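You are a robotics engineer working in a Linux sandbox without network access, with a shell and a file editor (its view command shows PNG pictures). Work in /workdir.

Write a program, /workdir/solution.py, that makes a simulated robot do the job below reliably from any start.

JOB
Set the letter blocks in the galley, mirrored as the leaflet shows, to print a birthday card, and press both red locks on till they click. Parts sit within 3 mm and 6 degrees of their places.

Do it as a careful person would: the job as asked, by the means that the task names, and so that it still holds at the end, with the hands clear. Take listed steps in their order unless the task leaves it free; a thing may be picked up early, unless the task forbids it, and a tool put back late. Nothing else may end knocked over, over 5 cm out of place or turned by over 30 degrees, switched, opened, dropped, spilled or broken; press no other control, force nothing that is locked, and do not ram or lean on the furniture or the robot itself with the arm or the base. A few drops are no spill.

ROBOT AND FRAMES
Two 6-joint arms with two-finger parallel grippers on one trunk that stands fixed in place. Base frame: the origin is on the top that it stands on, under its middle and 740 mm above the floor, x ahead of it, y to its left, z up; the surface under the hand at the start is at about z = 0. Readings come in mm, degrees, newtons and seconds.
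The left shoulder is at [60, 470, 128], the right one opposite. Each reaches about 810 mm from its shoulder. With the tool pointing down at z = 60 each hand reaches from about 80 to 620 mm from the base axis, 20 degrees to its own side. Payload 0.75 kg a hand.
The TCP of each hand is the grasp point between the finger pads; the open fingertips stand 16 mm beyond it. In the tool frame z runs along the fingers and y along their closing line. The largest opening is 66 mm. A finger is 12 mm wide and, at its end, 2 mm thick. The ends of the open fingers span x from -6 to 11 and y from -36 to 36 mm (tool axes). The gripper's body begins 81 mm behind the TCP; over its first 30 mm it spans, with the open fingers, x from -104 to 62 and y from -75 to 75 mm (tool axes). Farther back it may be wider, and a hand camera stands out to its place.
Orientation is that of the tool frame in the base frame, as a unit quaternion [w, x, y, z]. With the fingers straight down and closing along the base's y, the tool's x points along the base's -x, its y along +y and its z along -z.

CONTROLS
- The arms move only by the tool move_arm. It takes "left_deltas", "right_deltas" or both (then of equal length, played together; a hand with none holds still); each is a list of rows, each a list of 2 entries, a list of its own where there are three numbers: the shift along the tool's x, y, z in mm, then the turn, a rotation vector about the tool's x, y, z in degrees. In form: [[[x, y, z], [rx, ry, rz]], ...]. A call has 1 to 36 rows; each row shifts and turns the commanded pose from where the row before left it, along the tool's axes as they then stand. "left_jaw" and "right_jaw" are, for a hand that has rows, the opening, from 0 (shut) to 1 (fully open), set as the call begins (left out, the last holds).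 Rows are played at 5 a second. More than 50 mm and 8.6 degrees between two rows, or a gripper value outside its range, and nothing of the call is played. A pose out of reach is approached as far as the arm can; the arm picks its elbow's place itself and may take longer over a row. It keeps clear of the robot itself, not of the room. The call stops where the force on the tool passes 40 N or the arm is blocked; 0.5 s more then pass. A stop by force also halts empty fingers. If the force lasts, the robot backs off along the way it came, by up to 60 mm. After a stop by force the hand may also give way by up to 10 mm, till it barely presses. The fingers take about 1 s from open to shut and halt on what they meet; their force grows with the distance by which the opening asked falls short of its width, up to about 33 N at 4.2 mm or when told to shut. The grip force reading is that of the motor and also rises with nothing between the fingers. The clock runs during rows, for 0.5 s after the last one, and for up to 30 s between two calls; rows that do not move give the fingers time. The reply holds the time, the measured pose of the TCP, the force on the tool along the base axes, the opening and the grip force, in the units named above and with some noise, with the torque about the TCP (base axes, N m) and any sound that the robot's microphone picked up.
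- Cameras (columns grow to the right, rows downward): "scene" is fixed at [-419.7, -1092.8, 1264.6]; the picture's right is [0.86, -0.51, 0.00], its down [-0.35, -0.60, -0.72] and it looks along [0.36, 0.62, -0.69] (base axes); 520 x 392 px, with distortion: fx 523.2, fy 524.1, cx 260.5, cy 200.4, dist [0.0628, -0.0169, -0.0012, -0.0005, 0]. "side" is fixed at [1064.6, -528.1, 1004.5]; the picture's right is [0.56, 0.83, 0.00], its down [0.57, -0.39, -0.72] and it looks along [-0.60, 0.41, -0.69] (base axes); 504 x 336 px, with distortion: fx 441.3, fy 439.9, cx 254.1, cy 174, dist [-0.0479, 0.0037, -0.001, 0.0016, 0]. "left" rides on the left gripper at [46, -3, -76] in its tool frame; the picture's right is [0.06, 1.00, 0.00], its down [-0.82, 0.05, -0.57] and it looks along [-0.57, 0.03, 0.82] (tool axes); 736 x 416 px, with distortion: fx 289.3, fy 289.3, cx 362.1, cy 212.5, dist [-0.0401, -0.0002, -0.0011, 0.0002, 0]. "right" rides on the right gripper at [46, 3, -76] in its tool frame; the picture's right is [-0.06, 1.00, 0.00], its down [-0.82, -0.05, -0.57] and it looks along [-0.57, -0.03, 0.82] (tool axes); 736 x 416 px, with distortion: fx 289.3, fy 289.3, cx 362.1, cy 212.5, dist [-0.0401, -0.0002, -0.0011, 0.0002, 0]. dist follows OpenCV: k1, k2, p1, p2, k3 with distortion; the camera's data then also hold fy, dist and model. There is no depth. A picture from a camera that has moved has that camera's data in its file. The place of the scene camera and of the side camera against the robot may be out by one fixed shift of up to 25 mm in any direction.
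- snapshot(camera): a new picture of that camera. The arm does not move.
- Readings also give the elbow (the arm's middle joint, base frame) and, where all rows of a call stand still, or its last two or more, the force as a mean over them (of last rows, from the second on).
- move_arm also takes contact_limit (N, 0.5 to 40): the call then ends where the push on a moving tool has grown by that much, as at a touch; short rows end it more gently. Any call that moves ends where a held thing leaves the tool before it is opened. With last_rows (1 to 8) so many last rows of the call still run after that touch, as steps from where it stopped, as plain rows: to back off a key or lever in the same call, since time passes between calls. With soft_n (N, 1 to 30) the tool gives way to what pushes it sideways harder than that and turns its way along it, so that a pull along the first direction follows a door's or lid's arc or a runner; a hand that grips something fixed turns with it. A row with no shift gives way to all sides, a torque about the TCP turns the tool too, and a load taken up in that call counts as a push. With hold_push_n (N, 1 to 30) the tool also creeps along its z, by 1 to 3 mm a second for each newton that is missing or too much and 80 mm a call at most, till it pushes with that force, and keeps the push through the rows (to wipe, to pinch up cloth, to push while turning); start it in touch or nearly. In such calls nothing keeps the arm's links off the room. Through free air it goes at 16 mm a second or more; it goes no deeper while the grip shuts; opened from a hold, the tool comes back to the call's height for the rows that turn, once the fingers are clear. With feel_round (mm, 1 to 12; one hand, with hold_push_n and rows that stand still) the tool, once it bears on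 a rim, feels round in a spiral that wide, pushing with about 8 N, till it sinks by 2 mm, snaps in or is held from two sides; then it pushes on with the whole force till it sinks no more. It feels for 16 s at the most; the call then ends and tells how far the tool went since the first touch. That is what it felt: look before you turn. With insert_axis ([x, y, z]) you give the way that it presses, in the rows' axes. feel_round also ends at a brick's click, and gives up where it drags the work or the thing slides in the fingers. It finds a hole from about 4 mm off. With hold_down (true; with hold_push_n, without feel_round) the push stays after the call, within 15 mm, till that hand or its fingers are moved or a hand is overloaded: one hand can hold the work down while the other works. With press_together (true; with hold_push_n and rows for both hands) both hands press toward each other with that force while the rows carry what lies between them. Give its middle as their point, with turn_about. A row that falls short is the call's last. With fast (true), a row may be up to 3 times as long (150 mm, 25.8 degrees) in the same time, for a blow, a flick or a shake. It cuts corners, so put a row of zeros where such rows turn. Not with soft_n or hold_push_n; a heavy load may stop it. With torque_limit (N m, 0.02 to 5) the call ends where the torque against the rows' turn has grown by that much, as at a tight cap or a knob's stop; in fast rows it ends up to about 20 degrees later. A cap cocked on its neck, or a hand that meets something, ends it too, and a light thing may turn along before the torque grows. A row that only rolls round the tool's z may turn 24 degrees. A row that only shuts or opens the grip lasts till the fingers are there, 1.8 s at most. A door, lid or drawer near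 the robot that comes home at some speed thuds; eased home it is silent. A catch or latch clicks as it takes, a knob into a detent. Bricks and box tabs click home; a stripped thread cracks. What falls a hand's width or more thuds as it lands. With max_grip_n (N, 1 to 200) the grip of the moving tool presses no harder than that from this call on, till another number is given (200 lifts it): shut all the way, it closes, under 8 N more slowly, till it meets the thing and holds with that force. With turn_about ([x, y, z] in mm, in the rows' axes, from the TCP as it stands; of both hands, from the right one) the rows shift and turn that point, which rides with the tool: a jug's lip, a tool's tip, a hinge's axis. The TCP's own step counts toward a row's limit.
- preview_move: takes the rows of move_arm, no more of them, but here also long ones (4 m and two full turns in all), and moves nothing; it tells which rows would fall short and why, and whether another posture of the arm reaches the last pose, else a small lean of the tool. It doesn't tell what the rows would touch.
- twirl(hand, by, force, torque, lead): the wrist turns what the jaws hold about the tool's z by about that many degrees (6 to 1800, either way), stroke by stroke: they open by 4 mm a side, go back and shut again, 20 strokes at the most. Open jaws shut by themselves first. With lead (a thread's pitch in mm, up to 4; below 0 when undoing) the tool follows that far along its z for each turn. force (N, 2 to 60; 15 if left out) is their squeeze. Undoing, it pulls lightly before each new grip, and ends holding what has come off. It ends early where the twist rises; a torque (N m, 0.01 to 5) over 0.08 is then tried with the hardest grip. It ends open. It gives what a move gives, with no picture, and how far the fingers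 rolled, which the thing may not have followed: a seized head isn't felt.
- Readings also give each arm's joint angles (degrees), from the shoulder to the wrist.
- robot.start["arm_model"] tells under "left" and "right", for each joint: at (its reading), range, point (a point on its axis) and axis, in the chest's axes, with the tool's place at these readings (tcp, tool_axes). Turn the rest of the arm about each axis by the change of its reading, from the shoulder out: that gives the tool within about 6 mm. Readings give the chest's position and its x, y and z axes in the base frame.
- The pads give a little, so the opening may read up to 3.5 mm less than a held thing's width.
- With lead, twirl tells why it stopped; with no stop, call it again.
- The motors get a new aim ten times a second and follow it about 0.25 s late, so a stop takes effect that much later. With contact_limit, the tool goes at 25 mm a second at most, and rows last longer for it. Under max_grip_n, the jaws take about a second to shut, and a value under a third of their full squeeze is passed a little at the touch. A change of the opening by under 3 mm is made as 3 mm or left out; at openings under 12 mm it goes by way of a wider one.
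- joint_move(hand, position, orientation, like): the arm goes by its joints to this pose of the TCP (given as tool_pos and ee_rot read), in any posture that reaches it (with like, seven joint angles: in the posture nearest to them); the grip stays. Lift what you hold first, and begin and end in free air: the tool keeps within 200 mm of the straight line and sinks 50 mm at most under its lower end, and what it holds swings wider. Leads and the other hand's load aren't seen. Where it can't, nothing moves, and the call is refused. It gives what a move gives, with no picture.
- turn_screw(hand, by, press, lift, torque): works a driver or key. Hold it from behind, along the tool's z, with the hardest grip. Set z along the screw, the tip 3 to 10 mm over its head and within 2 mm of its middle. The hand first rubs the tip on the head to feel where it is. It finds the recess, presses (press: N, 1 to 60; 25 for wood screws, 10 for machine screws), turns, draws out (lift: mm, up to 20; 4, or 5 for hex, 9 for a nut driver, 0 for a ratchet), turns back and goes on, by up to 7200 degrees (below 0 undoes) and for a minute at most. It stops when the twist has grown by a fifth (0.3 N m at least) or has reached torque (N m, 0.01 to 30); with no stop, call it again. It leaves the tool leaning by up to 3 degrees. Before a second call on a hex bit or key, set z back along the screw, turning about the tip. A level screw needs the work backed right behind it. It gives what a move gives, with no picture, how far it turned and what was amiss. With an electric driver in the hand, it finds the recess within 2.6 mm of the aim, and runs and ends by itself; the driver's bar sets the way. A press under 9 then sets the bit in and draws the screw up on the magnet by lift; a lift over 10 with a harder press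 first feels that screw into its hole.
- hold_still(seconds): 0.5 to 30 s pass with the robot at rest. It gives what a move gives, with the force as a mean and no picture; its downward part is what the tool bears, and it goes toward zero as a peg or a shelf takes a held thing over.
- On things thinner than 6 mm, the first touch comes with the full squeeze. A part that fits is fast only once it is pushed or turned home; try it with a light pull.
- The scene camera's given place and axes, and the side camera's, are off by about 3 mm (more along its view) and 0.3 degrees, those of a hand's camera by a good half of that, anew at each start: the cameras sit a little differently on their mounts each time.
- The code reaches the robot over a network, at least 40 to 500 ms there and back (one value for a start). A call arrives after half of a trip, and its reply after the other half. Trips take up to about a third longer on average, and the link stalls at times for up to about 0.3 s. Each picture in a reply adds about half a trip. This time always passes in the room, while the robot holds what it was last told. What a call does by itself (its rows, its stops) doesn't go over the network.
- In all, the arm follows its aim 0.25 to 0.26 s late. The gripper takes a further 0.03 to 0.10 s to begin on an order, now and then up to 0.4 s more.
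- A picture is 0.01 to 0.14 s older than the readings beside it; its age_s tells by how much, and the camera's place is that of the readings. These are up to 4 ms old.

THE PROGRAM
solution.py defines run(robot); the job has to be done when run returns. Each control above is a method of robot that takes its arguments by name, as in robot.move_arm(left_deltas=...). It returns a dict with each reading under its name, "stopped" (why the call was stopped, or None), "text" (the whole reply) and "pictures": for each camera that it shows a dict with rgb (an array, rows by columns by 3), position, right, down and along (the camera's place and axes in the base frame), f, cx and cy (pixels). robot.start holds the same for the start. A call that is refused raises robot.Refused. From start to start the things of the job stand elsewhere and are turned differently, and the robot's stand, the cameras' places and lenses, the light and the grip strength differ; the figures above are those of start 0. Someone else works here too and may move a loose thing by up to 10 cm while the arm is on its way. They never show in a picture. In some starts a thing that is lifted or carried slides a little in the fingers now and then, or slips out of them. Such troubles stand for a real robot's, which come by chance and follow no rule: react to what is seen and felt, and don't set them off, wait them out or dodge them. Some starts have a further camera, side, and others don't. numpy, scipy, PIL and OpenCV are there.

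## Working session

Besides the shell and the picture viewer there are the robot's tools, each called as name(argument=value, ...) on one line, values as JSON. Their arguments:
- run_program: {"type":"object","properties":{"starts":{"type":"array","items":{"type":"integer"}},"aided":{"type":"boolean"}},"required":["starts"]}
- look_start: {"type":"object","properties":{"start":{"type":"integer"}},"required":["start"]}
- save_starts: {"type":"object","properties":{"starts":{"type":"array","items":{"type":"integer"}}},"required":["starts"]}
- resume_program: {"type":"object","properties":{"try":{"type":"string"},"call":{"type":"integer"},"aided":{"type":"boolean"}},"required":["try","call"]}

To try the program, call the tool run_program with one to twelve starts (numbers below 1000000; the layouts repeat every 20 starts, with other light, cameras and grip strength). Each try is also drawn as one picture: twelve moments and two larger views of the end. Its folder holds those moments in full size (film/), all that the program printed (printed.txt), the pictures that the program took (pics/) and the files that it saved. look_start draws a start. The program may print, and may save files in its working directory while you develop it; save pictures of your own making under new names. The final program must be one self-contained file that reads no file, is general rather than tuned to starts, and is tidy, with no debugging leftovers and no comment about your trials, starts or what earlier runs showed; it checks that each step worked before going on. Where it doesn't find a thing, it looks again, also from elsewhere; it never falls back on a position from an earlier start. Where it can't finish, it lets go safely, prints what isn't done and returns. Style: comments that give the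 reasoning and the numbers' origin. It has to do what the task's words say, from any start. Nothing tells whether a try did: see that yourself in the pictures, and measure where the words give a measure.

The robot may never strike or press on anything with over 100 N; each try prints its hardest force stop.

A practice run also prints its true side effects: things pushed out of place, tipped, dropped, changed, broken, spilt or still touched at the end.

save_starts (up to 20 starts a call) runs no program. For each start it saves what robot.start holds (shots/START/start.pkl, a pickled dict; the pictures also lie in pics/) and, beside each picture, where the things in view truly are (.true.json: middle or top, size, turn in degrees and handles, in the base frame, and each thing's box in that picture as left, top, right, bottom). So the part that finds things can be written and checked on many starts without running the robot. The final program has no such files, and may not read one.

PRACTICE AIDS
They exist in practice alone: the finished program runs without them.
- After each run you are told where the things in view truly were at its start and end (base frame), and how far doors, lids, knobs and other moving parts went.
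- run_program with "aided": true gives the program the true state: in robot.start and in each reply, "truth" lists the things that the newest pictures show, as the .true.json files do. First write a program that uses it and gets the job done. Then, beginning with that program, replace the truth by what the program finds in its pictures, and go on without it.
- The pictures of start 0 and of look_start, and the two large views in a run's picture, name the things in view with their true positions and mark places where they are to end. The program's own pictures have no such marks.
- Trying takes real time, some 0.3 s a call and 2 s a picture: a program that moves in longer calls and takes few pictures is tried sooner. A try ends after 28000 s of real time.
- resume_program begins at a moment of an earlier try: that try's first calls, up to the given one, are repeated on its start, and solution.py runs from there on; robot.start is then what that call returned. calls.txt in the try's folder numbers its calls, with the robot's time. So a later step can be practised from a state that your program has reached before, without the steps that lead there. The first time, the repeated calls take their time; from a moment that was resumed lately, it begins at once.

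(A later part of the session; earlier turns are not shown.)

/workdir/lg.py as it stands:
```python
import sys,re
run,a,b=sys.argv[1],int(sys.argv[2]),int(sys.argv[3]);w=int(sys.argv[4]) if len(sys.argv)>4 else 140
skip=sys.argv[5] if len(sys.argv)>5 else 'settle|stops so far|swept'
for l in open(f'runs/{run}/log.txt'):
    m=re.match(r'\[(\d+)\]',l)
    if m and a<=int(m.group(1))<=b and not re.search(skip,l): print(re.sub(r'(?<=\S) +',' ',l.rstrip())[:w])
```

```bash
cd /workdir && cat src/a_base.py src/c_robot.py | cut -c1-220
```

```text
"""Sets HAPPY BIRTHDAY in the type galley and presses the two line locks on.

The arms are soft and their readings are degrees off, while a block has under a millimetre of play in
its channel. So the galley, whose shape is known, serves as the ruler: every picture of it refines
a model of the arm's errors, and each part is steered home by pictures that show both it and the galley.

Lengths are in mm and angles in degrees. A pose is a 4 x 4 matrix. The sizes of the parts and of the
fingers are measured in the hand cameras' pictures; those of the gripper come from the robot's description.
"""
import itertools
import math
import re
from contextlib import suppress
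from dataclasses import dataclass, replace

import cv2
import numpy as np
from scipy.spatial.transform import Rotation

# ---------------------------------------------------------------------------------------------- the parts

# Galley frame: origin on the table under its middle, x towards the closed end.
RAIL_TOP, FLOOR = 14.0, 6.0
CHANNEL_Y, CHANNEL_HALF = 29.05, 17.75
GALLEY_OUTLINE = [(-124.6, -60), (124, -60), (124, 60), (-124.6, 60), (-124.6, 46.8), (75.6, 46.8), (75.6, 11.3),
                  (-124.6, 11.3), (-124.6, -11.3), (107.3, -11.3), (107.3, -46.8), (-124.6, -46.8)]
PIN_TOP = 20.0
# The leaflet starts each word at its channel's end stop and ends it at the lock's pin: word, y, stop x, pin x.
LINES = [("HAPPY", CHANNEL_Y, 75.6, -65.2), ("BIRTHDAY", -CHANNEL_Y, 107.3, -96.4)]

# Block frame: origin under its middle, y up the letter. Set right, it is parallel to the galley frame.
BLOCK_LENGTH, BODY_TOP, BLOCK_TOP = 34.0, 20.6, 23.0
WIDTH = dict(H=26.1, A=27.55, P=22.8, Y=26.8, B=23.9, I=12.5, R=24.4, T=22.0, D=25.5)
LETTER_GAP = 0.2            # between the blocks in the leaflet's view from above
# The raised, mirrored letters: outlines run anticlockwise, holes clockwise.
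GLYPHS = dict(
    H=[[(-11.1, -14.5), (-5.1, -14.5), (-5.1, -2.7), (5.1, -2.7), (5.1, -14.5), (11.1, -14.5), (11.1, 14.5),
        (5.1, 14.5), (5.1, 2.7), (-5.1, 2.7), (-5.1, 14.5), (-11.1, 14.5)]],
    A=[[(-12, -14.5), (-5.5, -14.5), (-4, -8.8), (4, -8.8), (5.5, -14.5), (12, -14.5), (3.7, 14.5), (-3.7, 14.5)],
       [(2.8, -3.9), (-2.8, -3.9), (0, 6.9)]],
    P=[[(4.2, -14.5), (9.4, -14.5), (9.4, 14.5), (-0.3, 14.5), (-4.5, 14.2), (-7.9, 11.6), (-9.7, 7.6), (-9.7, 3.4),
        (-7.9, -0.5), (-4.6, -3), (-0.2, -3.5), (4.2, -3.5)],
       [(4.2, 9.5), (4.2, 1.5), (-0.3, 1.4), (-3.4, 2), (-4.9, 5.5), (-3.4, 9.1), (-0.3, 9.7)]],
    Y=[[(-3.25, -14.5), (3.25, -14.5), (3.25, -2.3), (11.6, 14.5), (4.85, 14.5), (0, 3.6), (-4.85, 14.5),
        (-11.6, 14.5), (-3.25, -2.3)]],
    B=[[(9.7, -14.5), (9.7, 14.5), (-0.7, 14.5), (-4.9, 13.9), (-8.1, 10.9), (-9.3, 7), (-8.5, 3.2), (-6.8, 0.9),
        (-9.7, -3), (-10.2, -7.2), (-8.8, -11.1), (-5.4, -14), (-1.2, -14.5)],
       [(4.3, 9.8), (4.3, 2.7), (-0.2, 2.5), (-3, 3.1), (-4.2, 6.3), (-3.1, 9.3), (-0.2, 10)],
       [(4.3, -2.2), (4.3, -9.7), (-0.8, -10), (-3.8, -9.2), (-5, -5.8), (-3.7, -2.7), (-0.7, -1.9)]],
    I=[[(-4.4, -14.5), (4.4, -14.5), (4.4, 14.5), (-4.4, 14.5)]],
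    R=[[(4.6, -14.5), (10.3, -14.5), (10.3, 14.5), (-0.6, 14.5), (-4.7, 14), (-8.2, 11.2), (-9.9, 7.7), (-10, 3.6),
        (-8.2, -0.2), (-4.3, -3.4), (-10.5, -14.5), (-4.3, -14.5), (0.3, -3.6), (4.6, -3.6)],
       [(4.6, 9.5), (4.6, 1.5), (-0.3, 1.4), (-3.6, 2), (-5.2, 5.5), (-3.6, 9), (-0.3, 9.7)]],
    T=[[(-2.6, -14.5), (2.6, -14.5), (2.6, 9.5), (9.15, 9.5), (9.15, 14.5), (-9.15, 14.5), (-9.15, 9.5), (-2.6, 9.5)]],
    D=[[(10.6, -14.5), (10.6, 14.5), (2.9, 14.5), (-2.1, 14.1), (-6.4, 11.5), (-9.2, 7.6), (-10.7, 2.5),
        (-10.7, -2.5), (-9.2, -7.6), (-6.4, -11.5), (-2.1, -14.1), (2.9, -14.5)],
       [(4.8, 9.2), (4.8, -9.2), (2.3, -9.8), (-1.5, -8.9), (-4.3, -5), (-5.2, 0), (-4.3, 5), (-1.5, 8.9), (2.3, 9.8)]])
SYMMETRIC = "HI"            # the same after half a turn
LOCK, LOCK_RADIUS, LOCK_TOP = "lock", 12.0, 26.0
TRAY_FLOOR = 5.0


def off_galley(points):
    """How far points in the galley's frame lie outside its outline."""
    return np.linalg.norm(np.maximum(abs(points[..., :2]) - (124, 60), 0), axis=-1)


def size(kind):
    if kind == LOCK:
        return np.array([2 * LOCK_RADIUS, 2 * LOCK_RADIUS, LOCK_TOP])
    return np.array([WIDTH[kind], BLOCK_LENGTH, BLOCK_TOP])


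def corners(kind):
    """Points whose hull is the part."""
    w, l, h = size(kind)
    if kind == LOCK:
        ring = [(w / 2 * math.cos(a), w / 2 * math.sin(a)) for a in np.arange(12) * math.pi / 6]
    else:
        ring = [(-w / 2, -l / 2), (w / 2, -l / 2), (w / 2, l / 2), (-w / 2, l / 2)]
    return np.array([(x, y, z) for z in (0, h) for x, y in ring])


# ---------------------------------------------------------------------------------------------- poses

X, Y, Z = range(3)


def turn(axis, angle):
    c, s = math.cos(math.radians(angle)), math.sin(math.radians(angle))
    i, j = (axis + 1) % 3, (axis + 2) % 3
    T = np.eye(4)
    T[i, i], T[j, j], T[j, i], T[i, j] = c, c, s, -s
    return T


def shift(x=0.0, y=0.0, z=0.0):
    T = np.eye(4)
    T[:3, 3] = x, y, z
    return T


def pose(rotation, position):
    T = shift(*position)
    T[:3, :3] = rotation.as_matrix()
    return T


def inverse(T):
    U = np.eye(4)
    U[:3, :3] = T[:3, :3].T
    U[:3, 3] = -U[:3, :3] @ T[:3, 3]
    return U


def apply(T, points):
    return np.asarray(points, float) @ T[:3, :3].T + T[:3, 3]


def twist(v):
    """The pose for a shift and a rotation vector."""
    return pose(Rotation.from_rotvec(v[3:], degrees=True), v[:3])


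def untwist(T):
    return np.r_[T[:3, 3], Rotation.from_matrix(T[:3, :3]).as_rotvec(degrees=True)]


def heading(T):
    return math.degrees(math.atan2(T[1, 0] - T[0, 1], T[0, 0] + T[1, 1]))


def tilt(T):
    return math.degrees(math.acos(min(1.0, max(-1.0, T[2, 2]))))


def level(T):
    """The same place and heading, standing straight."""
    return shift(*T[:3, 3]) @ turn(Z, heading(T))


def apart(A, B):
    """Horizontal distance of two poses."""
    return math.hypot(A[0, 3] - B[0, 3], A[1, 3] - B[1, 3])


def unit(v):
    return v / (np.linalg.norm(v, axis=-1, keepdims=True) + 1e-9)


def at_height(T, z):
    T = T.copy()
    T[..., 2, 3] = z
    return T


def lowest_at(kind, T, z):
    """A part's pose, raised or lowered so that its lowest point is at z."""
    return shift(z=z - apply(T, corners(kind))[:, 2].min()) @ T


def footing(kind, T):
    """How a part lies: a frame under its middle with z up, given in its own frame, and its size along those axes.

    If the part isn't upright, x is the side that has to come up next."""
    up = T[2, :3].copy()
    if kind == LOCK and abs(up[Z]) < 0.7:
        up = unit(up * (1, 1, 0))
    else:
        up = np.sign(up) * (abs(up) == abs(up).max())
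    ahead = np.array([1, 0, 0] if abs(up[Z]) > 0.5 else [0, 0, 1])
    F = shift(z=size(kind)[Z] / 2)
    F[:3, :3] = np.array([ahead, np.cross(up, ahead), up]).T
    extent = np.linalg.norm(F[:3, :3] * size(kind)[:, None], axis=0)
    return F @ shift(z=-extent[Z] / 2), extent


def upright(T):
    return T[2, 2] > 0.7


def middle(kind, T):
    return T @ shift(z=size(kind)[Z] / 2)


def settled(kind, T):
    """A part's measured pose without a tilt that is too slight to be real; a lock's outline tells little of its tilt."""
    F, _ = footing(kind, T)
    return level(T @ F) @ inverse(F) if kind == LOCK or tilt(T @ F) < 5 else T


# ---------------------------------------------------------------------------------------------- the arm

DOWN = turn(Y, 180)         # fingers straight down, the camera on the side towards the robot
SHOULDERS = dict(left=(60, 470, 128), right=(60, -470, 128))
UPPER_ARM, FOREARM, HAND = 305.9, 300.0, 199.7      # from the joint axes of the arm model
CAMERAS = dict(left=(46.4, -2.8, -76.0), right=(46.4, 2.8, -76.0))      # in the tool frame
FULL_OPENING = 66.0
TIP = np.array([3.1, 0, 16])                        # the middle between the fingertips, tool frame
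PAD = np.array([2.5, 0, 11])                        # the middle of the pads' touch on a part


def forward(hand, q):
    """Tool pose for: waist, shoulder (up), elbow (down), forearm roll, wrist bend (down), tool roll."""
    return (shift(*SHOULDERS[hand]) @ turn(Z, q[0]) @ turn(Y, -q[1]) @ shift(UPPER_ARM) @ turn(Y, q[2])
            @ shift(FOREARM) @ turn(X, q[3]) @ turn(Y, q[4]) @ turn(X, q[5]) @ shift(HAND) @ turn(Y, 90))


def joints(hand, T):
    """The elbow-up joint angles for a tool pose, or a stack of them; out of reach the elbow comes out straight."""
    w = np.moveaxis(T[..., :3, 3] - T[..., :3, 2] * HAND - SHOULDERS[hand], -1, 0)
    bend = np.arccos(np.clip((np.sum(w * w, 0) - UPPER_ARM ** 2 - FOREARM ** 2) / (2 * UPPER_ARM * FOREARM), -1, 1))
    rise = np.arctan2(w[2], np.hypot(w[0], w[1])) + np.arctan2(FOREARM * np.sin(bend), UPPER_ARM + FOREARM * np.cos(bend))
    waist, dip = np.arctan2(w[1], w[0]), bend - rise
    along = np.stack([np.cos(waist) * np.cos(dip), np.sin(waist) * np.cos(dip), -np.sin(dip)], -1)      # the forearm
    across = np.stack([-np.sin(waist), np.cos(waist), 0 * waist], -1)
    (xa, ya, za), (_, _, zb), (_, _, zc) = (np.einsum("...i,...ij->j...", v, T[..., :3, :3])
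                                            for v in (along, across, np.cross(along, across)))
    return np.degrees(np.stack([waist, rise, bend, np.arctan2(zb, -zc), np.arccos(np.clip(za, -1, 1)),
                                np.arctan2(ya, -xa)], -1))


def joint_path(hand, a, b, step):
    """Joint angles from a to b, both included, that carry the TCP along a straight line in steps of at most step mm.

    The rolls go by their joints, so that they take the way round that their range allows."""
    start, end = forward(hand, a)[:3, 3], forward(hand, b)[:3, 3]
    swing = max(np.abs(b - a)[3:].max(), abs(b[0] - a[0]), Rotation.from_matrix(
        forward(hand, a)[:3, :3].T @ forward(hand, b)[:3, :3]).magnitude() * 180 / math.pi)
    path = [a]
    for t in np.linspace(0, 1, 1 + math.ceil(max(np.linalg.norm(end - start) / step, swing / 6, 1)))[1:-1]:
        q = a + (b - a) * t
        for _ in range(4):
            T = forward(hand, q)
            T[:3, 3] = start + (end - start) * t
            arm = joints(hand, T)[:3]
            q[4] += (q[2] - q[1]) - (arm[2] - arm[1])
            q[:3] = arm
        path.append(q)
    return path + [b]


def levers(q):
    """How level upper arm, forearm and hand lie: their weights load the joints in this proportion."""
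    return np.cos(np.radians([q[1], q[2] - q[1], q[4] + q[2] - q[1]]))


# ---------------------------------------------------------------------------------------------- the robot's errors

class Setback(Exception):
    """A step didn't work out; it can be tried again."""


class Impasse(Exception):
    """The job can't be finished."""


class Calibration:
    """A Kalman filter over each arm's errors and the galley's place.

    An arm has six joint offsets, four sags under its own weight and six errors of the camera's mount."""
    ARM_SIGMAS = [1.5, 1.5, 1.5, 3, 3, 3] + [0.5] * 4 + [0.4] * 3 + [0.25] * 3
    UNMODELLED = spread(0.3, 0.3, 0.3, 0.1, 0.1, 0.1)       # of the tool's pose, from one posture to the next
    FIRST = dict(left=0, right=16)

    def __init__(self):
        self.x = np.zeros(35)
        self.P = spread(*self.ARM_SIGMAS * 2, 0, 0, 0)
        self.mounts = {}

    def errors(self, hand, q, x=None):
        e = (self.x if x is None else x)[self.FIRST[hand]:]
        upper, fore, wrist = levers(q)
        return e[:6] + (0, -e[6] * upper - e[7] * fore, e[8] * fore, 0, e[9] * wrist, 0)

    def tool(self, hand, q, x=None):
        """Where the tool truly is at these motor angles."""
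        return forward(hand, q + self.errors(hand, q, x))

    def motors(self, hand, T):
        q = joints(hand, T)
        return q - self.errors(hand, q - self.errors(hand, q))

    def mount(self, hand, x=None):
        """The camera in the tool's frame."""
        first = self.FIRST[hand]
        return twist((self.x if x is None else x)[first + 10:first + 16]) @ self.mounts[hand]

    def camera(self, hand, q, x=None):
        return self.tool(hand, q, x) @ self.mount(hand, x)

    def galley(self, x=None):
        x = self.x if x is None else x
        return shift(x[32], x[33]) @ turn(Z, x[34])

    def shift_fingers(self, hand, offset):
        first = self.FIRST[hand]
        self.x[first + 10:first + 13] = -offset

    def place_galley(self, T):
        self.x[32:] = T[0, 3], T[1, 3], heading(T)
        self.P[32:] = self.P[:, 32:] = 0
        self.loosen_galley(30, 10)

    def loosen_galley(self, distance, angle):
        self.P[32:, 32:] += spread(distance, distance, angle)

    def forget(self, hand):
        """Keeps the estimates but not the confidence in them, for a second pass over the same pictures."""
        own = slice(self.FIRST[hand], self.FIRST[hand] + 16)
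        self.P[own] = self.P[:, own] = 0
        self.P[own, own] = spread(*self.ARM_SIGMAS)

    def expect(self, hand, q):
        """The galley in the camera's frame, its derivatives by the state, and its covariance."""
        def seen(x):
            return inverse(self.camera(hand, q, x)) @ self.galley(x)
        T, H, first = seen(self.x), np.zeros((6, 35)), self.FIRST[hand]
        for i in [*range(first, first + 16), 32, 33, 34]:
            H[:, i] = untwist(inverse(T) @ seen(self.x + 0.01 * (np.arange(35) == i))) / 0.01
        by_tool = H[:, first + 10:first + 16]
        return T, H, H @ self.P @ H.T + by_tool @ self.UNMODELLED @ by_tool.T

    def update(self, expected, H, cov, fit):
        """Takes in a fit that had this expectation as its prior."""
        gain = self.P @ H.T @ np.linalg.inv(cov)
        self.x = self.x + gain @ untwist(inverse(expected) @ fit.T)
        self.P = self.P - gain @ (cov - fit.cov) @ gain.T


# ---------------------------------------------------------------------------------------------- moving an arm

class Arm:
    """Moves one arm to true poses.

    A joint stays short of its aim by its sag and, against its way, by its friction: both are added to the aim."""
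    FRICTION = np.array([0.27, 0.55, 0.48, 0.15, 0.11, 0.32])       # aim less reading, half the gap between the two ways
    STILL = [[0.0, 0.0, 0.0], [0.0, 0.0, 0.0]]

    def __init__(self, robot, hand, calibration):
        self.robot, self.hand, self.calibration = robot, hand, calibration
        self.side = 1 if hand == "left" else -1
        self.bias = np.zeros(6)
        self.clicks = 0
        self.note(robot.start)
        self.aim, self.aim_known = forward(hand, self.q), False
        # The place that comes with a picture is off by a fixed shift in the base frame, unlike the tool's readings.
        read = Picture(robot.start["pictures"][hand]).read
        self.correction = shift(*(apply(self.aim, CAMERAS[hand]) - read[:3, 3]))
        calibration.mounts[hand] = inverse(self.aim) @ self.correction @ read

    def note(self, reply):
        w, *xyz = reply[self.hand + "_ee_rot"]
        self.q = joints(self.hand, pose(Rotation.from_quat([*xyz, w]), reply[self.hand + "_tool_pos"]))
        self.opening = reply[self.hand + "_gripper_width"]
        self.push = reply[self.hand + "_wrist_force"][Z]   #D
        self.listen(reply)

    def listen(self, reply):
        """Counts the clicks; a pop is a lock coming off again."""
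        for heard in re.findall(r"heard:.*", reply["text"]):
            self.clicks += len(re.findall("snap|click", heard)) - heard.count("pop")

    @property
    def tool(self):
        return self.calibration.tool(self.hand, self.q)

    def snapshot(self):
        reply = self.robot.snapshot(camera=self.hand)
        self.listen(reply)
        picture = Picture(reply["pictures"][self.hand])
        self.q = picture.q = joints(self.hand, self.correction @ picture.read @ inverse(self.calibration.mounts[self.hand]))
        picture.hand = self.hand
        picture.hide_fingers(inverse(self.calibration.mount(self.hand)), self.opening, 3)
        return picture

    def sag(self, q):
        upper, fore, wrist = levers(q)
        return self.bias + (0, 0.55 * (upper + fore) + 0.4 * wrist, -0.68 * fore - 0.4 * wrist, 0, -0.3 * wrist, 0)

    def aims(self, path):
        """The poses to command so that the motors follow this path of joint angles."""
        steps = np.diff(path, axis=0)
        ways = np.sign(steps) * (np.abs(steps) > 0.03)
        return [forward(self.hand, q + self.sag(q) + way * self.FRICTION) for q, way in zip(path, [ways[0], *ways])]

    def rows(self, poses):
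        rows = []
        for a, b in zip([self.aim] + poses, poses):
            step = untwist(inverse(a) @ b)
            n = math.ceil(max(np.linalg.norm(step[:3]) / 48, np.linalg.norm(step[3:]) / 8.4, 1e-9))     # a row's limits
            parts = [a @ twist(step * k / n) for k in range(n + 1)]
            rows += [untwist(inverse(c) @ d).reshape(2, 3).tolist() for c, d in zip(parts, parts[1:])]
        return rows

    def play(self, poses, opening=None, rest=0, **options):
        """Commands these poses in turn; tells whether the robot went through with it."""
        rows = self.rows(poses) + [self.STILL] * rest
        if opening is not None:
            options[self.hand + "_jaw"] = min(1.0, opening / FULL_OPENING)
        self.aim = poses[-1] if poses else self.aim
        for first in range(0, len(rows), 36):
            reply = self.robot.move_arm(**{self.hand + "_deltas": rows[first:first + 36]}, **options)
            self.note(reply)
            if reply["stopped"] or "out of reach" in reply["text"]:
                log("STOPPED", reply["stopped"], [l for l in reply["text"].split("\n") if "reach" in l])   #D
                self.aim, self.aim_known = forward(self.hand, self.q), False
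                return False
        return True

    def jump(self, T):
        """Commands a pose outright, in free air; after that the aim is known again."""
        q = self.calibration.motors(self.hand, T)
        self.aim, self.aim_known = forward(self.hand, q + self.sag(q)), True
        x, y, z, w = Rotation.from_matrix(self.aim[:3, :3]).as_quat().tolist()
        like = [q[0], 78.8 - q[1], 0.0, q[2] + 11.2, *q[3:]]       # the robot counts two joints from other zeros
        self.note(self.robot.joint_move(hand=self.hand, position=self.aim[:3, 3].tolist(), orientation=[w, x, y, z],
                                        like=[float(a) for a in like]))

    def route(self, poses, step=35):
        path = [self.q]
        for T in poses:
            path += joint_path(self.hand, path[-1], self.calibration.motors(self.hand, T), step)[1:]
        return path

    def can_follow(self, path):
        poses = self.aims(path)
        poses = poses[::-1][::math.ceil(len(poses) / 36)][::-1]
        rows = [untwist(inverse(a) @ b).reshape(2, 3).tolist() for a, b in zip([self.aim] + poses, poses)]
        return "fall short" not in self.robot.preview_move(**{self.hand + "_deltas": rows})["text"]

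    def follow(self, path, opening=None, free=True):
        """Drives the motors along the path. In free air, what they then miss tells how the sag is misjudged."""
        done = self.play(self.aims(path), opening)
        if done and free:
            moved = np.abs(path[-1] - path[-2]) > 0.15
            # Kept small, so that it can't wind up against something in the way.
            self.bias = np.clip(self.bias + 0.25 * moved * np.clip(path[-1] - self.q, -0.6, 0.6), -0.6, 0.6)
        return done

    def move(self, T, opening=None, step=35, free=True):
        return self.follow(self.route([T], step), opening, free)

    def steer(self, held, goal, free=True, step=5):
        """A short move of a frame that rides with the tool.

        The big joints stick and then jump by millimetres. So the wrist does what it can, and the shoulder the
        height, as long as that leaves the frame within 1.5 degrees of straight."""
        def miss(q):
            return untwist(inverse(goal) @ self.calibration.tool(self.hand, q) @ held)
        q, level_enough = self.q.copy(), abs(miss(self.q)[2]) < 1.2
        active = [3, 4, 5] if level_enough else [1, 3, 4, 5]
        used = [0, 1, 5] if level_enough else [0, 1, 2, 5]
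        for _ in range(2):
            J = np.stack([(miss(q + 0.01 * np.eye(6)[j]) - miss(q)) / 0.01 for j in active], 1)
            q[active] -= np.linalg.lstsq(J[used], miss(q)[used], rcond=1e-4)[0]
        if np.hypot(*miss(q)[3:5]) > 1.5 or np.abs(q - self.q).max() > 6:
            return self.move(goal @ inverse(held), step=step, free=free)
        n = math.ceil(max(np.linalg.norm(miss(self.q)[:3]) / step, 1))
        return self.follow(list(np.linspace(self.q, q, n + 1)), free=free)

    def settle(self, held, goal, across, upright, tries=4):
        """Steers until the frame is within these distances of the goal; returns what it misses by."""
        for k in range(tries + 1):
            miss = untwist(inverse(goal) @ self.tool @ held)
            log("    settle", k, miss)   #D
            if k == tries or (np.all(np.abs(miss[:2]) < across) and abs(miss[2]) < upright
                              and np.abs(miss[3:]).max() < 1.6):
                return miss
            if not self.steer(held, goal):
                raise Setback("the arm can't get there")

    def lower(self, held, goal):
        """Lowers a frame to the goal, or until it bears on something; returns how far above the goal it stays.

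        The force readings are mostly friction. But the arm gives about 0.6 N a millimetre, so a step that is aimed
        from where the arm is can't press harder than 5 N."""
        def height():
            return (inverse(goal) @ self.tool @ held)[2, 3]
        step = 5
        for _ in range(20):
            before = height()
            if before < 1 or step > 8:
                break
            self.steer(held, goal @ shift(z=before - step), free=False, step=3)
            step = 5 if before - height() > 1 else step + 3         # a joint may only have stuck: try once more
        return height()

    def press(self):
        """Presses straight down, about 2.5 N harder at each step, until it clicks.

        It gives up where the tool sinks away, or at the 40 N at which the robot stops by itself."""
        clicks, start = self.clicks, self.tool[2, 3]
        for _ in range(25):
            if not self.play([shift(z=-4) @ self.aim]) or self.clicks > clicks or start - self.tool[2, 3] > 8:
                break
            log("    press", self.push, self.tool[2, 3] - start)   #D
        self.relax()

    def relax(self):
        """Stops pressing: aims at where the arm is."""
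        for _ in range(2):      # it springs back a little as it is unloaded
            easy = forward(self.hand, self.q + self.sag(self.q))
            far = np.linalg.norm((easy - self.aim)[:3, 3]) > 12
            self.play([easy])
            if not far:
                break

    def grip(self, opening):
        self.play([], opening, rest=1)
        for _ in range(3):      # the fingers may begin late
            if abs(self.opening - opening) < 2:
                break
            before = self.opening
            self.play([], rest=1)
            if abs(self.opening - before) < 0.3:
                break
```

```bash
cd /workdir && python3 lg.py 017_start48 515 620 150 'settle|move_arm|preview|galley q|snapshot' | head -120
```

```text
[515] galley left doubt 0.8 q 1.00 n 203 ends 46/46 True [-0.11 0.21 -0.15 0.02 -0.02 0.01]
[515] set B, letter 1 of BIRTHDAY q 1.00 seen 1.00 [ 0.49 0.4 0.11 0.16 0.35 -0.11]
[515] set I, letter 2 of BIRTHDAY q 1.00 seen 1.00 [ 0.83 0.84 -0.23 -0.41 0.04 -0.07]
[515] set R, letter 3 of BIRTHDAY q 1.00 seen 1.00 [ 0.81 0.5 0.58 -0.11 -0.11 0.03]
[515] set T, letter 4 of BIRTHDAY q 1.00 seen 1.00 [ 0.83 0.25 0.42 0.35 -0.18 -0.08]
[515] set H, letter 5 of BIRTHDAY q 1.00 seen 1.00 [ 0.68 -0.46 1.48 -0.54 0.67 0.02]
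[515] set D, letter 6 of BIRTHDAY q 1.00 seen 1.00 [ 0.95 0.61 0.96 -0.15 0.95 0.06]
[515] set A, letter 7 of BIRTHDAY q 0.98 seen 1.00 [0.74 0.03 0.72 0.1 0.49 0.5 ]
[515] set Y, letter 8 of BIRTHDAY q 0.99 seen 1.00 [-0.63 0.03 0.11 -0.12 -0.2 0.19]
[515] == the lock of HAPPY right cost 0.71 lean 24 open 38 lock [ 213.89 -159.83 5.77]
[521] part lock [-1.13 -0.19 -1.85 -0.19 0.2 -0. ] z 3.9 score 1.77
[523] part lock [ 0.16 -0.03 0.11 -0.02 -0.35 -0. ] z 4.0 score 1.67
[526] gripped 23.0 24.0
[528] held q 0.65 0.64 [-0.32 -0.13 0.05 -0.15 -0.13 0. ]
[528] in hand [ 0.08 -0.13 1.28 -0.15 -0.59 -0. ]
[531] held q 0.56 0.58 [ 0.01 -0.16 -0.15 -0. -0.05 0. ]
[531] galley right doubt 0.9 q 0.86 n 207 ends 50/62 True [-0.39 -0.92 0.15 0.08 -0.03 -0.21]
[533] held q 0.69 0.69 [ 0.37 -0.01 0.28 -0. 0.05 0. ]
[533] galley right doubt 0.8 q 0.83 n 132 ends 55/66 True [-0.06 0. 0.78 0.06 -0.05 -0.14]
[545] held q 0.34 0.38 [-3.4 0.02 -1.78 0. 0.23 0. ]
[545] galley right doubt 0.7 q 0.90 n 101 ends 44/50 True [ 0.4 -0.3 0.7 -0.03 -0.05 0.1 ]
[545] peck [0. 0.] [-0.66 0.08 -0. 0.09 -1.07 -0.33]
[550] galley right doubt 0.8 q 1.00 n 135 ends 7/7 True [ 0.07 -0.27 0.04 -0.05 -0.01 0.24]
[550] set the lock of HAPPY q 0.68 seen 1.00 [ 2.58 -0.3 3.3 0.04 0.13 -0.33]
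[550] set Y, letter 5 of HAPPY q 0.99 seen 1.00 [ 0.02 -0.26 0.92 0.03 0.16 0.15]
[555] galley left doubt 0.9 q 1.00 n 274 ends 34/34 True [-0.09 -0.13 0.29 -0.07 0.05 0.1 ]
[561] press 12.6 -0.09913730669106258
[562] press 17.9 -0.37890982973158316
[563] press 22.6 -0.37890982973158316
[564] press 26.5 -0.3643266660861002
[565] press 31.2 -0.3293706200699944
[566] press 36.1 -0.32881006789548906
[567] TEXT stopped in row 1 (left hand): the force on the tool passed its limit at 46 N (the readings are from after the stop); the commanded pose is 
[567] STOPPED stopped in row 1 (left hand): the force on the tool passed its limit at 46 N (the readings are from after the stop); the commanded pose 
[571] clicked False
[574] galley left doubt 0.9 q 1.00 n 229 ends 50/50 True [ 0.31 0.5 -0.58 0.05 0.19 0.05]
[574] set the lock of HAPPY q 0.94 seen 1.00 [-0.17 0.01 2.84 0.02 0.16 -0.33]
[577] galley left doubt 0.8 q 1.00 n 269 ends 34/34 True [-0.5 -0.42 0.29 -0.08 0.08 -0.04]
[583] press 13.1 -0.3873999561398591
[584] press 19.5 -0.467097933565384
[585] press 22.8 -0.43224634429319053
[586] press 27.1 -0.4437749976367513
[587] press 31.9 -0.4236643694268878
[588] press 33.8 -0.3755042689145114
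[589] TEXT stopped in row 1 (left hand): the force on the tool passed its limit at 43 N (the readings are from after the stop); the commanded pose is 
[589] STOPPED stopped in row 1 (left hand): the force on the tool passed its limit at 43 N (the readings are from after the stop); the commanded pose 
[593] clicked False
[596] galley left doubt 0.9 q 1.00 n 234 ends 51/51 True [ 0.06 0.35 -0.33 0.05 0.16 0.02]
[596] set the lock of HAPPY q 0.93 seen 1.00 [ 0.05 -0.12 3.07 0.08 0.21 -0.33]
[599] galley left doubt 0.8 q 0.99 n 270 ends 34/34 True [-0.55 -0.2 0.31 -0.08 0.08 -0.04]
[607] press 11.2 0.10208203602965682
[608] press 16.4 -0.2632305317445969
[609] press 21.0 -0.22908919458058108
[610] press 24.6 -0.20884835379328592
[611] TEXT heard: snap
[614] clicked True
```

```bash
cd /workdir && cat src/d_plan.py src/e_scene.py | cut -c1-200
```

```text
# ---------------------------------------------------------------------------------------------- choosing grasps

CARRY = 48.0            # a carried part's underside: 17 mm over a lock on a tray, and no far drop if it slips
GRIP_HEIGHT = 11.5      # fingertips over a part's underside: they stay 3.5 mm over the rails
SLANT = 7.0             # of a block going into its channel: one end leads by 4 mm, and it still has 0.8 mm of play
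# A lying part is taken with the tool leaning one way and put down with it leaning the other; the last 18 degrees
# it falls by itself. The gripper's body may lean 32 degrees and its camera 40 before they come as low as other parts.
TIPPING, TIPPING_WAYS = 72, [(0, 32), (180, -40)]
# The gripper's outline in the tool frame: body, camera, wrist and open fingers.
GRIPPER = np.array([(x, s * y, z) for s in (1, -1) for x, y, z in
                    [(-104, 35, -81), (-104, 35, -111), (-25, 75, -81), (25, 75, -81), (62, 35, -68), (62, 35, -111),
                     (40, 40, -200), (-40, 40, -200), (0, 56, -19), (0, 36, 16)]], float)
# A finger's inner and outer corners, y counted from its pad, at four heights over its tip.
FINGER = np.array([(x, y, 16 - h) for h in (0, 6, 12, 18) for x in np.linspace(-1.3 - 0.36 * h, 7.9 + 0.18 * h, 3)
                   for y in (0, 2.2 + 0.26 * h, 4.4 + 0.52 * h)])


@dataclass(eq=False)
class Part:
    kind: str
    T: np.ndarray           # in the base frame
    score: float = 0.0


@dataclass(eq=False)
class Place:
    kind: str
    name: str
    T: np.ndarray           # in the galley's frame
    before: "Place"         # its neighbour on the stop's side, or None
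    last: bool = False      # whether the lock comes next
    found: np.ndarray = None        # where its part was last seen, once that is set
    clicked: bool = False

    @property
    def done(self):
        return self.found is not None and (self.kind != LOCK or self.clicked)

    def suits(self, T, for_now=False):
        """Whether a part seen at T sits well: the job allows 3 mm and 6 degrees, and a lock needs its 1.2 mm gap.

        For now a block may be short of its place, if another comes after it and pushes it up."""
        miss = untwist(inverse(self.T) @ T)
        if self.kind == LOCK:
            return np.hypot(*miss[:2]) < 3 and miss[Z] < 6
        if for_now and not self.last and -6 < miss[X] < 0:
            miss[X] = 0
        return (np.hypot(*miss[:2]) < 2.4 and miss[Z] < 3 and np.linalg.norm(miss[3:]) < 5
                and not (self.last and miss[X] < -1))


@dataclass
class Plan:
    cost: float
    hand: str
    part: Part
    facing: np.ndarray      # which of the part's look-alike poses is meant, in its frame
    grasp: np.ndarray       # the tool in the frame of that pose's footing
    opening: float
    stopover: np.ndarray = None     # where to put the part down, if it can't go straight to its place
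    tipped: bool = False            # whether it is turned onto another face there


def list_places():
    """All places in the leaflet's order: the two words, then the locks."""
    blocks, locks = [], []
    for word, y, x, pin in LINES:
        before = None
        for n, letter in enumerate(word):
            before = Place(letter, f"{letter}, letter {n + 1} of {word}", shift(x - WIDTH[letter] / 2, y, FLOOR), before,
                           n == len(word) - 1)
            blocks.append(before)
            x -= WIDTH[letter] + LETTER_GAP
        locks.append(Place(LOCK, f"the lock of {word}", shift(pin, y, FLOOR), before))
    return blocks + locks


def look_alikes(part):
    if not upright(part.T):
        return [np.eye(4)]
    return [turn(Z, a) for a in (range(0, 360, 30) if part.kind == LOCK else (0, 180) if part.kind in SYMMETRIC else (0,))]


def grasp_pose(part, spin, lean):
    """The tool in the frame of a part's footing. Unspun, it holds a block by its ends, with the fingers over the rails.

    Leaning about the closing line keeps the part upright. The I is narrower than a finger and is held
    off-centre, away from its neighbour. A lying part is held at its middle, or as low as the fingertips can go."""
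    tool = turn(Z, spin) @ turn(Y, lean) @ DOWN
    if not upright(part.T):
        return shift(z=max(footing(part.kind, part.T)[1][Z] / 2, 9.5)) @ tool @ shift(*-PAD)
    return shift(-2.0 if part.kind == "I" and spin % 180 == 0 else 0, 0, GRIP_HEIGHT) @ tool @ shift(*-TIP)


def tipped_foot(kind, foot):
    """In a part's frame: the level frame under it once it is tipped from this footing towards the next."""
    return inverse(lowest_at(kind, turn(Y, -TIPPING) @ inverse(foot), 0))


def slant(hand, place, galley):
    """A part's lean on its way in. A block's low end is towards the shoulder, as a sinking arm strays outwards."""
    towards = np.sign(apply(inverse(galley @ place.T), SHOULDERS[hand])[Y])
    return turn(X, 0 if place.kind == LOCK else -towards * SLANT)


def ramp(value, easy, limit):
    """0 where a value is easy, rising to 1 at its limit, and infinite beyond."""
    t = np.maximum((value - easy) / (limit - easy), 0)
    return np.where(t > 1, np.inf, t * t)


def finger_room(tool, opening, parts):
    """The fingers' least distance from these parts on their way straight down to the tool pose."""
    points = apply(tool, np.vstack([(FINGER + (0, opening / 2, 0)) * (1, side, 1) for side in (1, -1)]))
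    room = 50.0
    for part in parts:
        if apart(part.T, tool) < 90:
            box = apply(part.T, corners(part.kind))
            low = points[points[:, 2] < box[:, 2].max() + 1]
            hull = cv2.convexHull(np.float32(box[:, :2]))
            room = min([room] + [-cv2.pointPolygonTest(hull, (float(x), float(y)), True) for x, y, _ in low])
    return room


class Planner:
    SPINS, LEANS = (0, 180, 90, 270), (0, 8, -8, 16, -16, 24, -24, 32, -32)
    STOPOVER_COST = 2.0

    def __init__(self, calibration):
        self.calibration = calibration
        self.leaflet = np.array([400.0, 0, 0.5])        # until it is seen, taken to stand right behind the galley
        self.free_spots = np.zeros((0, 2))

    def clearances(self, tools):
        """The gripper's distance from the leaflet, from the mast at the origin and from the nearer shoulder's axis."""
        x, y, z = np.moveaxis(np.einsum("...ij,nj->...ni", tools[..., :3, :3], GRIPPER) + tools[..., None, :3, 3], -1, 0)
        a, b, c = self.leaflet
        return (((a + b * y + c * z - x) / math.sqrt(1 + b * b + c * c)).min(-1), np.hypot(x, y).min(-1),
                np.hypot(x - SHOULDERS["left"][0], abs(y) - SHOULDERS["left"][1]).min(-1))

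    def keeps_clear(self, tools):
        """Whether a path stays 15 mm off the leaflet, or at least as far off as its ends are."""
        leaflet = self.clearances(tools)[0]
        return leaflet.min() >= min(15, leaflet[0] - 1, leaflet[-1] - 1)

    def strain(self, hand, tools):
        """How awkward tool poses are for an arm; infinite where it can't take them."""
        first = Calibration.FIRST[hand]
        true = joints(hand, tools)
        q = true - self.calibration.x[first:first + 6]
        leaflet, mast, shoulder = self.clearances(tools)
        return (2 * ramp(np.minimum(q, true)[..., 2], 55, 22)       # a straight elbow makes the tool wander
                + ramp(q[..., 4], 105, 122) + ramp(q[..., 4], 40, 20) + ramp(abs(q[..., 3]), 50, 80)
                + ramp(abs(q[..., 5]), 150, 168) + ramp(q[..., 2], 140, 160)
                + 2 * ramp(leaflet, 25, 6) + ramp(mast, 70, 45) + 4 * ramp(shoulder, 135, 75))

    def visit(self, hand, poses, grasps):
        """The strain of having a part at each pose, and over it, with each grasp."""
        poses, grasps = np.array(poses)[:, None], np.array(grasps)
        return np.maximum(self.strain(hand, poses @ grasps), self.strain(hand, at_height(poses, CARRY) @ grasps))

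    def open_spots(self, others):
        """Poses on the bare table that are clear of the galley and of the other parts as they stand now."""
        to_galley = inverse(self.calibration.galley())
        return [shift(x, y) @ turn(Z, angle) for x, y in self.free_spots
                if off_galley(apply(to_galley, (x, y, 0))) > 30 and all(apart(shift(x, y), p.T) > 60 for p in others)
                for angle in range(0, 360, 30)]

    def plans(self, part, place, others, neighbours):
        """The ways to bring a part nearer to its place, or with no place out of the way; the easiest first."""
        kind, standing = part.kind, upright(part.T)
        foot, extent = footing(kind, part.T)
        ways = [(spin, lean) for spin in self.SPINS[:2 if kind == LOCK else 4] for lean in self.LEANS]
        ways += [way for way in TIPPING_WAYS if not standing and way not in ways]
        grasps = [grasp_pose(part, spin, lean) for spin, lean in ways]
        leaning = np.array([(lean / 32) ** 2 for _, lean in ways])
        picks = []
        for hand in SHOULDERS:
            strain = self.visit(hand, [part.T @ f @ foot for f in look_alikes(part)], grasps)
            for i, k in zip(*np.nonzero(np.isfinite(strain))):
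                facing, width = look_alikes(part)[i], extent[X if ways[k][0] % 180 else Y]
                tool = part.T @ facing @ foot @ grasps[k]
                # 7 mm a side forgives any miss; 4 mm gets between close neighbours.
                crowding, opening = min((cost + 3 * ramp(finger_room(tool, width + 2 * gap, others), 4, -3), width + 2 * gap)
                                        for gap, cost in ((7, 0), (4, 0.3)))
                picks.append((k, Plan(0.6 * strain[i, k] + crowding, hand, part, facing, grasps[k], opening)))
        spots, plans = self.open_spots(others), []
        ending = {hand: np.zeros(len(ways)) for hand in SHOULDERS}      # the cost of the last leg with each grasp
        if standing and place:
            galley = self.calibration.galley()
            target = galley @ place.T
            snug = [np.inf if spin % 180 else 0.15 * max(0, 2 - finger_room(target @ g, extent[Y] + 4, neighbours))
                    for (spin, _), g in zip(ways, grasps)]
            ending = {hand: self.visit(hand, [target @ slant(hand, place, galley)], grasps)[0] + snug + leaning
                      for hand in SHOULDERS}
            plans = [replace(p, cost=p.cost + ending[p.hand][k]) for k, p in picks]
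        elif not standing and spots:
            there = {hand: self.visit(hand, spots, [inverse(tipped_foot(kind, foot)) @ foot @ g for g in grasps])
                     + [0 if way in TIPPING_WAYS else np.inf for way in ways] for hand in SHOULDERS}
            ending = {hand: there[hand].min(0) for hand in SHOULDERS}
            plans = [replace(p, cost=p.cost + ending[p.hand][k], stopover=spots[there[p.hand][:, k].argmin()], tipped=True)
                     for k, p in picks]
        if spots and min([p.cost for p in plans] + [np.inf]) > self.STOPOVER_COST:
            # By way of the bare table, to be taken again the other way round or by the other hand.
            there = {hand: 0.6 * self.visit(hand, spots, grasps) for hand in SHOULDERS}
            onward = np.min([(there[hand] + ending[hand]).min(1) for hand in SHOULDERS], 0)
            for k, p in picks:
                rest = there[p.hand][:, k] + onward
                plans.append(replace(p, cost=p.cost + 0.5 * leaning[k] + rest.min() + self.STOPOVER_COST,
                                     stopover=spots[rest.argmin()]))
        return sorted((p for p in plans if np.isfinite(p.cost)), key=lambda p: p.cost)

# ---------------------------------------------------------------------------------------------- what is where

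class Scene:
    """What the pictures have shown of the galley, the loose parts, the set parts and the part in the hand."""

    def __init__(self, calibration):
        self.calibration = calibration
        self.places = list_places()
        self.parts = []
        self.galley = np.eye(4)     # as last seen, by the arm that saw it: better nearby than the filter's estimate
        self.galley_lost = False
        self.held = None            # a Part whose pose is in the tool's frame

    def camera(self, picture):
        return self.calibration.camera(picture.hand, picture.q)

    def set_parts(self):
        return [Part(p.kind, self.galley @ p.found) for p in self.places if p.found is not None]

    def line(self, place):
        return [p for p in self.places if p.T[Y, 3] == place.T[Y, 3]]

    def unset(self, places):
        """Counts the parts at these places as loose again, and those after them: they have to make room."""
        for place in self.places:
            if place.found is not None and (place in places or place.before and place.before.found is None):
                log("NOT SET", place.name)   #D
                self.parts.append(Part(place.kind, self.galley @ place.found))
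                place.found = None

    def in_the_way(self):
        """The loose parts in or on the galley, from its open end on."""
        local = {part: (inverse(self.galley) @ middle(part.kind, part.T))[:2, 3] for part in self.parts}
        return sorted((part for part, xy in local.items() if off_galley(xy) == 0), key=lambda part: local[part][X])

    def clear_of_hand(self, picture):
        mask = picture.free.copy()
        if self.held:
            T = inverse(self.calibration.mount(picture.hand)) @ self.held.T
            picture.hide(mask, apply(T, corners(self.held.kind)), 4)
        return mask

    def landmarks(self, picture, T, mask):
        """The edges to fit the galley by, given its pose in the camera's frame: those that no part hides.

        From as low as a part is set, few of them are left. Then the letters of a finished line stand in."""
        bare = mask.copy()
        for place in self.places:
            if place.found is not None:
                picture.hide(bare, apply(T @ place.found, corners(place.kind)), 4)
        pixels = picture.project(apply(T, GALLEY_EDGES[:, :3]))
        edges = [GALLEY_EDGES[picture.sample(bare, pixels) == picture.sample(mask, pixels)]]
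        for place in self.places:
            if self.held and place.kind != LOCK and all(p.done for p in self.line(place) if p.kind != LOCK):
                block = at_height(level(place.found), FLOOR)
                rows = block_edges(place.kind, inverse(T @ block)[:3, 3], body=False)[::4]
                edges.append(np.c_[apply(block, rows[:, :3]), rows[:, 3:6] @ block[:3, :3].T,
                                   rows[:, 6:9] @ block[:3, :3].T, rows[:, 9]])
        return np.vstack(edges)

    def fit_galley(self, picture):
        """Fits the galley where it is expected and, if the picture bears that out, learns from it."""
        expected, H, cov = self.calibration.expect(picture.hand, picture.q)
        starts, doubt = [expected], math.sqrt(max(cov[0, 0], cov[1, 1]))
        if doubt > 4:
            angles = np.arange(-12, 13, 2) if cov[5, 5] > 4 else np.arange(-4, 5, 2)
            starts.append(expected @ search_galley([picture], [inverse(expected)], (0, 0), min(3 * doubt, 45), angles, 2)[0][1])
        reaches = [10, 7, 5, 3, 2] if doubt > 4 else [8, 5, 3, 2] if doubt > 1 else [4, 3, 2]
        mask = self.clear_of_hand(picture)
        fit = max((fit_edges(picture, lambda _: edges, expected, cov, reaches, start, mask)
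                   for start in starts for edges in [self.landmarks(picture, start, mask)]), key=lambda fit: fit.good.sum())
        # The long edges fit anywhere along the rails: the cross edges in view have to agree by themselves.
        ends = fit.seen & (abs(fit.edges[:, Y + 3]) > 0.5)
        ok = (fit.seen.sum() >= 35 and fit.quality > (0.8 if doubt > 10 else 0.7)
              and (ends.sum() < 10 or fit.good[ends].mean() > 0.45))
        log("    galley", picture.hand, f"doubt {doubt:.1f} q {fit.quality:.2f} n {fit.seen.sum()} ends {fit.good[ends].sum()}/{ends.sum()}", ok, untwist(inverse(expected) @ fit.T))   #D
        if not ok:
            return None
        self.calibration.update(expected, H, cov, fit)
        self.galley = self.camera(picture) @ fit.T
        return fit

    def find_galley(self, pictures):
        """Searches the middle of the table for the galley; tells whether it is found."""
        guesses = []
        for _, T in search_galley(pictures, [self.camera(p) for p in pictures], (290, 0), 190, range(0, 360, 5), 3):
            if len(guesses) < 3 and all(abs(heading(inverse(T) @ other)) > 25 for other in guesses):
                guesses.append(T)
        before, best = (self.calibration.x, self.calibration.P), (0, None)
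        for guess in guesses:
            self.calibration.x, self.calibration.P = (a.copy() for a in before)
            self.calibration.place_galley(guess)
            fits = [f for f in map(self.fit_galley, self.fullest_first(pictures)) if f]
            on_ends = sum(f.good[abs(f.edges[:, Y + 3]) > 0.5].sum() for f in fits)
            score = sum(f.good.sum() for f in fits) if on_ends >= 40 else 0
            log("  galley guess", guess[:2, 3], heading(guess), score, on_ends)   #D
            if score > best[0]:
                best = score, (self.calibration.x, self.calibration.P)
            if len(fits) == len(pictures) and score:
                break
        self.calibration.x, self.calibration.P = best[1] or before
        self.galley = self.calibration.galley()
        self.galley_lost = best[0] == 0
        return not self.galley_lost

    def fullest_first(self, pictures):
        """Those pictures that should show the galley, by how much of it."""
        def in_view(picture):
            points = apply(inverse(self.camera(picture)) @ self.calibration.galley(), GALLEY_EDGES[:, :3])
            return np.sum(picture.sample(picture.free, picture.project(points)) * (points[:, 2] > 20))
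        return sorted((p for p in pictures if in_view(p) > 100), key=in_view, reverse=True)

    def look_for_parts(self, picture, centre, x_span, y_span, leaflet):
        """Brings the list of loose parts up to date within a window round centre."""
        camera, mask = self.camera(picture), self.clear_of_hand(picture)
        window = inverse(camera) @ shift(*centre)
        height = camera[2, 3]
        seen = []
        for kind, fit, score in search_parts(picture, window, x_span, y_span, spread(3, 3, 4, 0.6, 0.6, 6), mask):
            T = camera @ fit.T
            on_leaflet = T[0, 3] > leaflet[0] + leaflet[1] * T[1, 3]        # it has pictures of the parts
            if not on_leaflet and all(apart(T, other.T) > 15 for other in self.set_parts()):
                seen.append(Part(kind, T, score - height / 1000))           # a near look counts for more
        for part in seen:
            rivals = [p for p in self.parts if apart(p.T, part.T) < 16]
            if all(p.score < part.score or (p.kind == part.kind and height < 200) for p in rivals):
                self.parts = [p for p in self.parts if p not in rivals] + [part]
        return seen

    def clear_of_parts(self, picture):
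        mask = picture.free.copy()
        for part in self.parts + self.set_parts():
            picture.hide(mask, apply(inverse(self.camera(picture)) @ part.T, corners(part.kind)), 5)
        return mask

    def odd_spots(self, picture, kind, leaflet):
        """Places with the colour of a kind of part that no known part accounts for."""
        camera = self.camera(picture)
        span = np.arange(-camera[Z, 3], camera[Z, 3], 2)
        xs, ys = camera[X, 3] + span, camera[Y, 3] + span
        cover = colour_cover(picture, kind, inverse(camera), xs, ys, self.clear_of_parts(picture))
        x, y = np.meshgrid(xs, ys)
        spots = np.stack([x, y], -1)[(cover > 0.25) & (x < leaflet[0] + leaflet[1] * y) & (x > 60)]
        scores = cover[(cover > 0.25) & (x < leaflet[0] + leaflet[1] * y) & (x > 60)]
        return spots[peaks(scores, spots, 0, 40)][:3]

    def make_out(self, pictures, kind, spot):
        """Adds the part near a spot to the list, however it lies, if these pictures from all round bear one out."""
        views = [(picture, inverse(self.camera(picture)), self.clear_of_parts(picture)) for picture in pictures]
        xs, ys = (np.arange(-50, 50, 2.0) + c for c in spot)
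        cover = sum(colour_cover(picture, kind, base, xs, ys, mask) for picture, base, mask in views)
        row, column = np.unravel_index(cover[10:-10, 10:-10].argmax(), (30, 30))
        floor = RAIL_TOP - 4 if off_galley(apply(inverse(self.galley), (*spot, 0))) == 0 else TRAY_FLOOR / 2
        best = 0, None
        for T in ways_to_lie(kind):
            T, good, seen, marked = lowest_at(kind, shift(xs[10 + column], ys[10 + row]) @ T, floor), 0, 0, 0
            for error, (picture, base, mask) in zip([6] + [3] * 9, views + views[:1]):
                fit = fit_lying(picture, kind, base @ T, error, mask)
                T, good, seen = inverse(base) @ fit.T, good + fit.good.sum(), seen + max(fit.seen.sum(), 40)
                marked += marking(picture, kind, fit.T)
                if good < 0.3 * seen:
                    break
            score = good / seen + 0.2 * marked
            if good > 0.65 * seen and score > best[0]:
                best = score, T
                log("    lying", kind, good, seen, f"{marked:.2f}", T[:3, 3], T[2, :3], f"{heading(T):.0f}")   #D
        if best[0]:
            self.parts.append(Part(kind, best[1], 2.0))

    def see_lying(self, picture, part):
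        """Measures a part that isn't upright anew and lists it if it is there; returns what is seen."""
        camera = self.camera(picture)
        fit = fit_lying(picture, part.kind, inverse(camera) @ settled(part.kind, part.T), 3, self.clear_of_parts(picture))
        log("    see lying", f"q {fit.quality:.2f}", untwist(inverse(part.T) @ camera @ fit.T))   #D
        if fit.quality < 0.55:
            return []
        self.parts.append(Part(part.kind, camera @ fit.T, 2.0))
        return self.parts[-1:]

    def see_held(self, picture, just_taken=False):
        """Checks how the part lies in the hand; tells whether it is made out.

        It may slide and turn between the pads, but they keep it centred and square. The gripper's shadow wipes
        out up to half of its edges, so it counts as unmoved unless another pose is borne out clearly better."""
        kind, mount = self.held.kind, self.calibration.mount(picture.hand)
        prior, everywhere = inverse(mount) @ self.held.T, np.ones_like(picture.free)
        among_others = (self.camera(picture) @ prior)[2, 3] < FLOOR + BLOCK_TOP      # which then hide its foot
        model = part_edges(kind, body=not among_others)
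        pads = inverse(self.held.T) @ shift(*PAD)
        to_part = np.stack([untwist(pads @ nudge @ inverse(pads)) / 0.01 for nudge in NUDGES], 1)

        def fitted(T, slide, sideways, turning, reaches):
            cov = to_part @ spread(slide, sideways, slide, sideways / 3, turning, sideways / 3) @ to_part.T
            return fit_edges(picture, model, T, cov, reaches, mask=everywhere)
        sideways = 1.5 if just_taken else 0.2
        still = fitted(prior, 0.15, 0.15, 0.2, [2, 2])
        moved = fitted(prior, 2.5, sideways, 1 if kind == LOCK else 3, [8, 5, 3, 2])
        if max(still.quality, moved.quality) < 0.55:
            guesses = [inverse(mount) @ shift(x, 0, z) @ shift(*PAD) @ turn(Y, angle) @ shift(*-PAD) @ self.held.T
                       for x in (-4, 0, 4) for z in (0, 6) for angle in (-30, -15, 0, 15, 30)]
            other = max((fitted(T, 2.5, sideways, 5, [8, 5, 3, 2]) for T in guesses), key=lambda fit: fit.quality)
            moved = other if other.quality > moved.quality + 0.15 else moved
        fit = moved if just_taken or moved.quality > still.quality + 0.15 else still
        log("    held", f"q {still.quality:.2f} {moved.quality:.2f}", untwist(inverse(prior) @ moved.T), "MOVED" if fit is moved and not just_taken else "")   #D
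        if fit is moved and fit.quality > 0.45:
            self.held.T = mount @ fit.T
        return fit.quality > 0.3

    def see_set(self, picture, place):
        """Measures the part at a place anew; tells whether it is seen about where it was."""
        galley = inverse(self.camera(picture)) @ self.galley
        prior = galley @ at_height(level(place.found), FLOOR)
        cov = spread(2, 2, 2.5, 0.5, 0.5, 1) if place.kind == LOCK else spread(2, 1.5, 1.5, 1.5, 1.5, 3)
        fit = fit_edges(picture, part_edges(place.kind, body=False), prior, cov, reaches_for(picture, prior, 3),
                        mask=self.clear_of_hand(picture))
        log("    set", place.name, f"q {fit.quality:.2f} seen {fit.seen.mean():.2f}", untwist(inverse(galley @ place.T) @ fit.T))   #D
        if fit.quality < 0.65 or fit.seen.mean() < 0.6:
            return False
        place.found = inverse(galley) @ fit.T
        return True

    def bare_table(self, pictures):
        """Spots in the middle with room for a part: where the table has the colour that it has round the galley."""
        step = 4
        xs, ys = np.arange(40, 480, step), np.arange(-260, 260, step)
        colours = []
        for picture in pictures:
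            T = inverse(self.camera(picture))
            rgb = picture.plan(cv2.GaussianBlur(picture.rgb.astype(np.float32), (0, 0), 1.5), T, xs, ys, 0)
            hue = (rgb[..., 2] - rgb[..., 0]) / (rgb[..., 2] + rgb[..., 0] + 20)
            colours.append(np.where(picture.plan(picture.free, T, xs, ys, 0) > 0, hue, np.nan))
        hue = np.ma.median(np.ma.masked_invalid(colours), 0).filled(np.nan)
        x, y = np.meshgrid(xs, ys)
        local = apply(inverse(self.calibration.galley()), np.stack([x, y, 0 * x], -1))
        outside = off_galley(local)
        table = np.nanmedian(hue[(outside > 8) & (outside < 20)])
        bare = np.uint8((abs(hue - table) < max(0.06, 0.55 * abs(table))) & (outside > 0))
        room = cv2.distanceTransform(cv2.medianBlur(bare, 3), cv2.DIST_L2, 5) * step
        # A block's half diagonal is 22 mm; the rest is for the fingers and the error of this map.
        rows, columns = np.nonzero((room > 34) & (x >= 110) & (abs(y) < 200))
        spots = np.c_[xs[columns], ys[rows]]
        save("bare", np.uint8(np.clip(room * 4, 0, 255)))   #D
        return spots[peaks(np.minimum(room[rows, columns], 45) - abs(spots[:, 1]) / 100, spots, 0, 22)]
```

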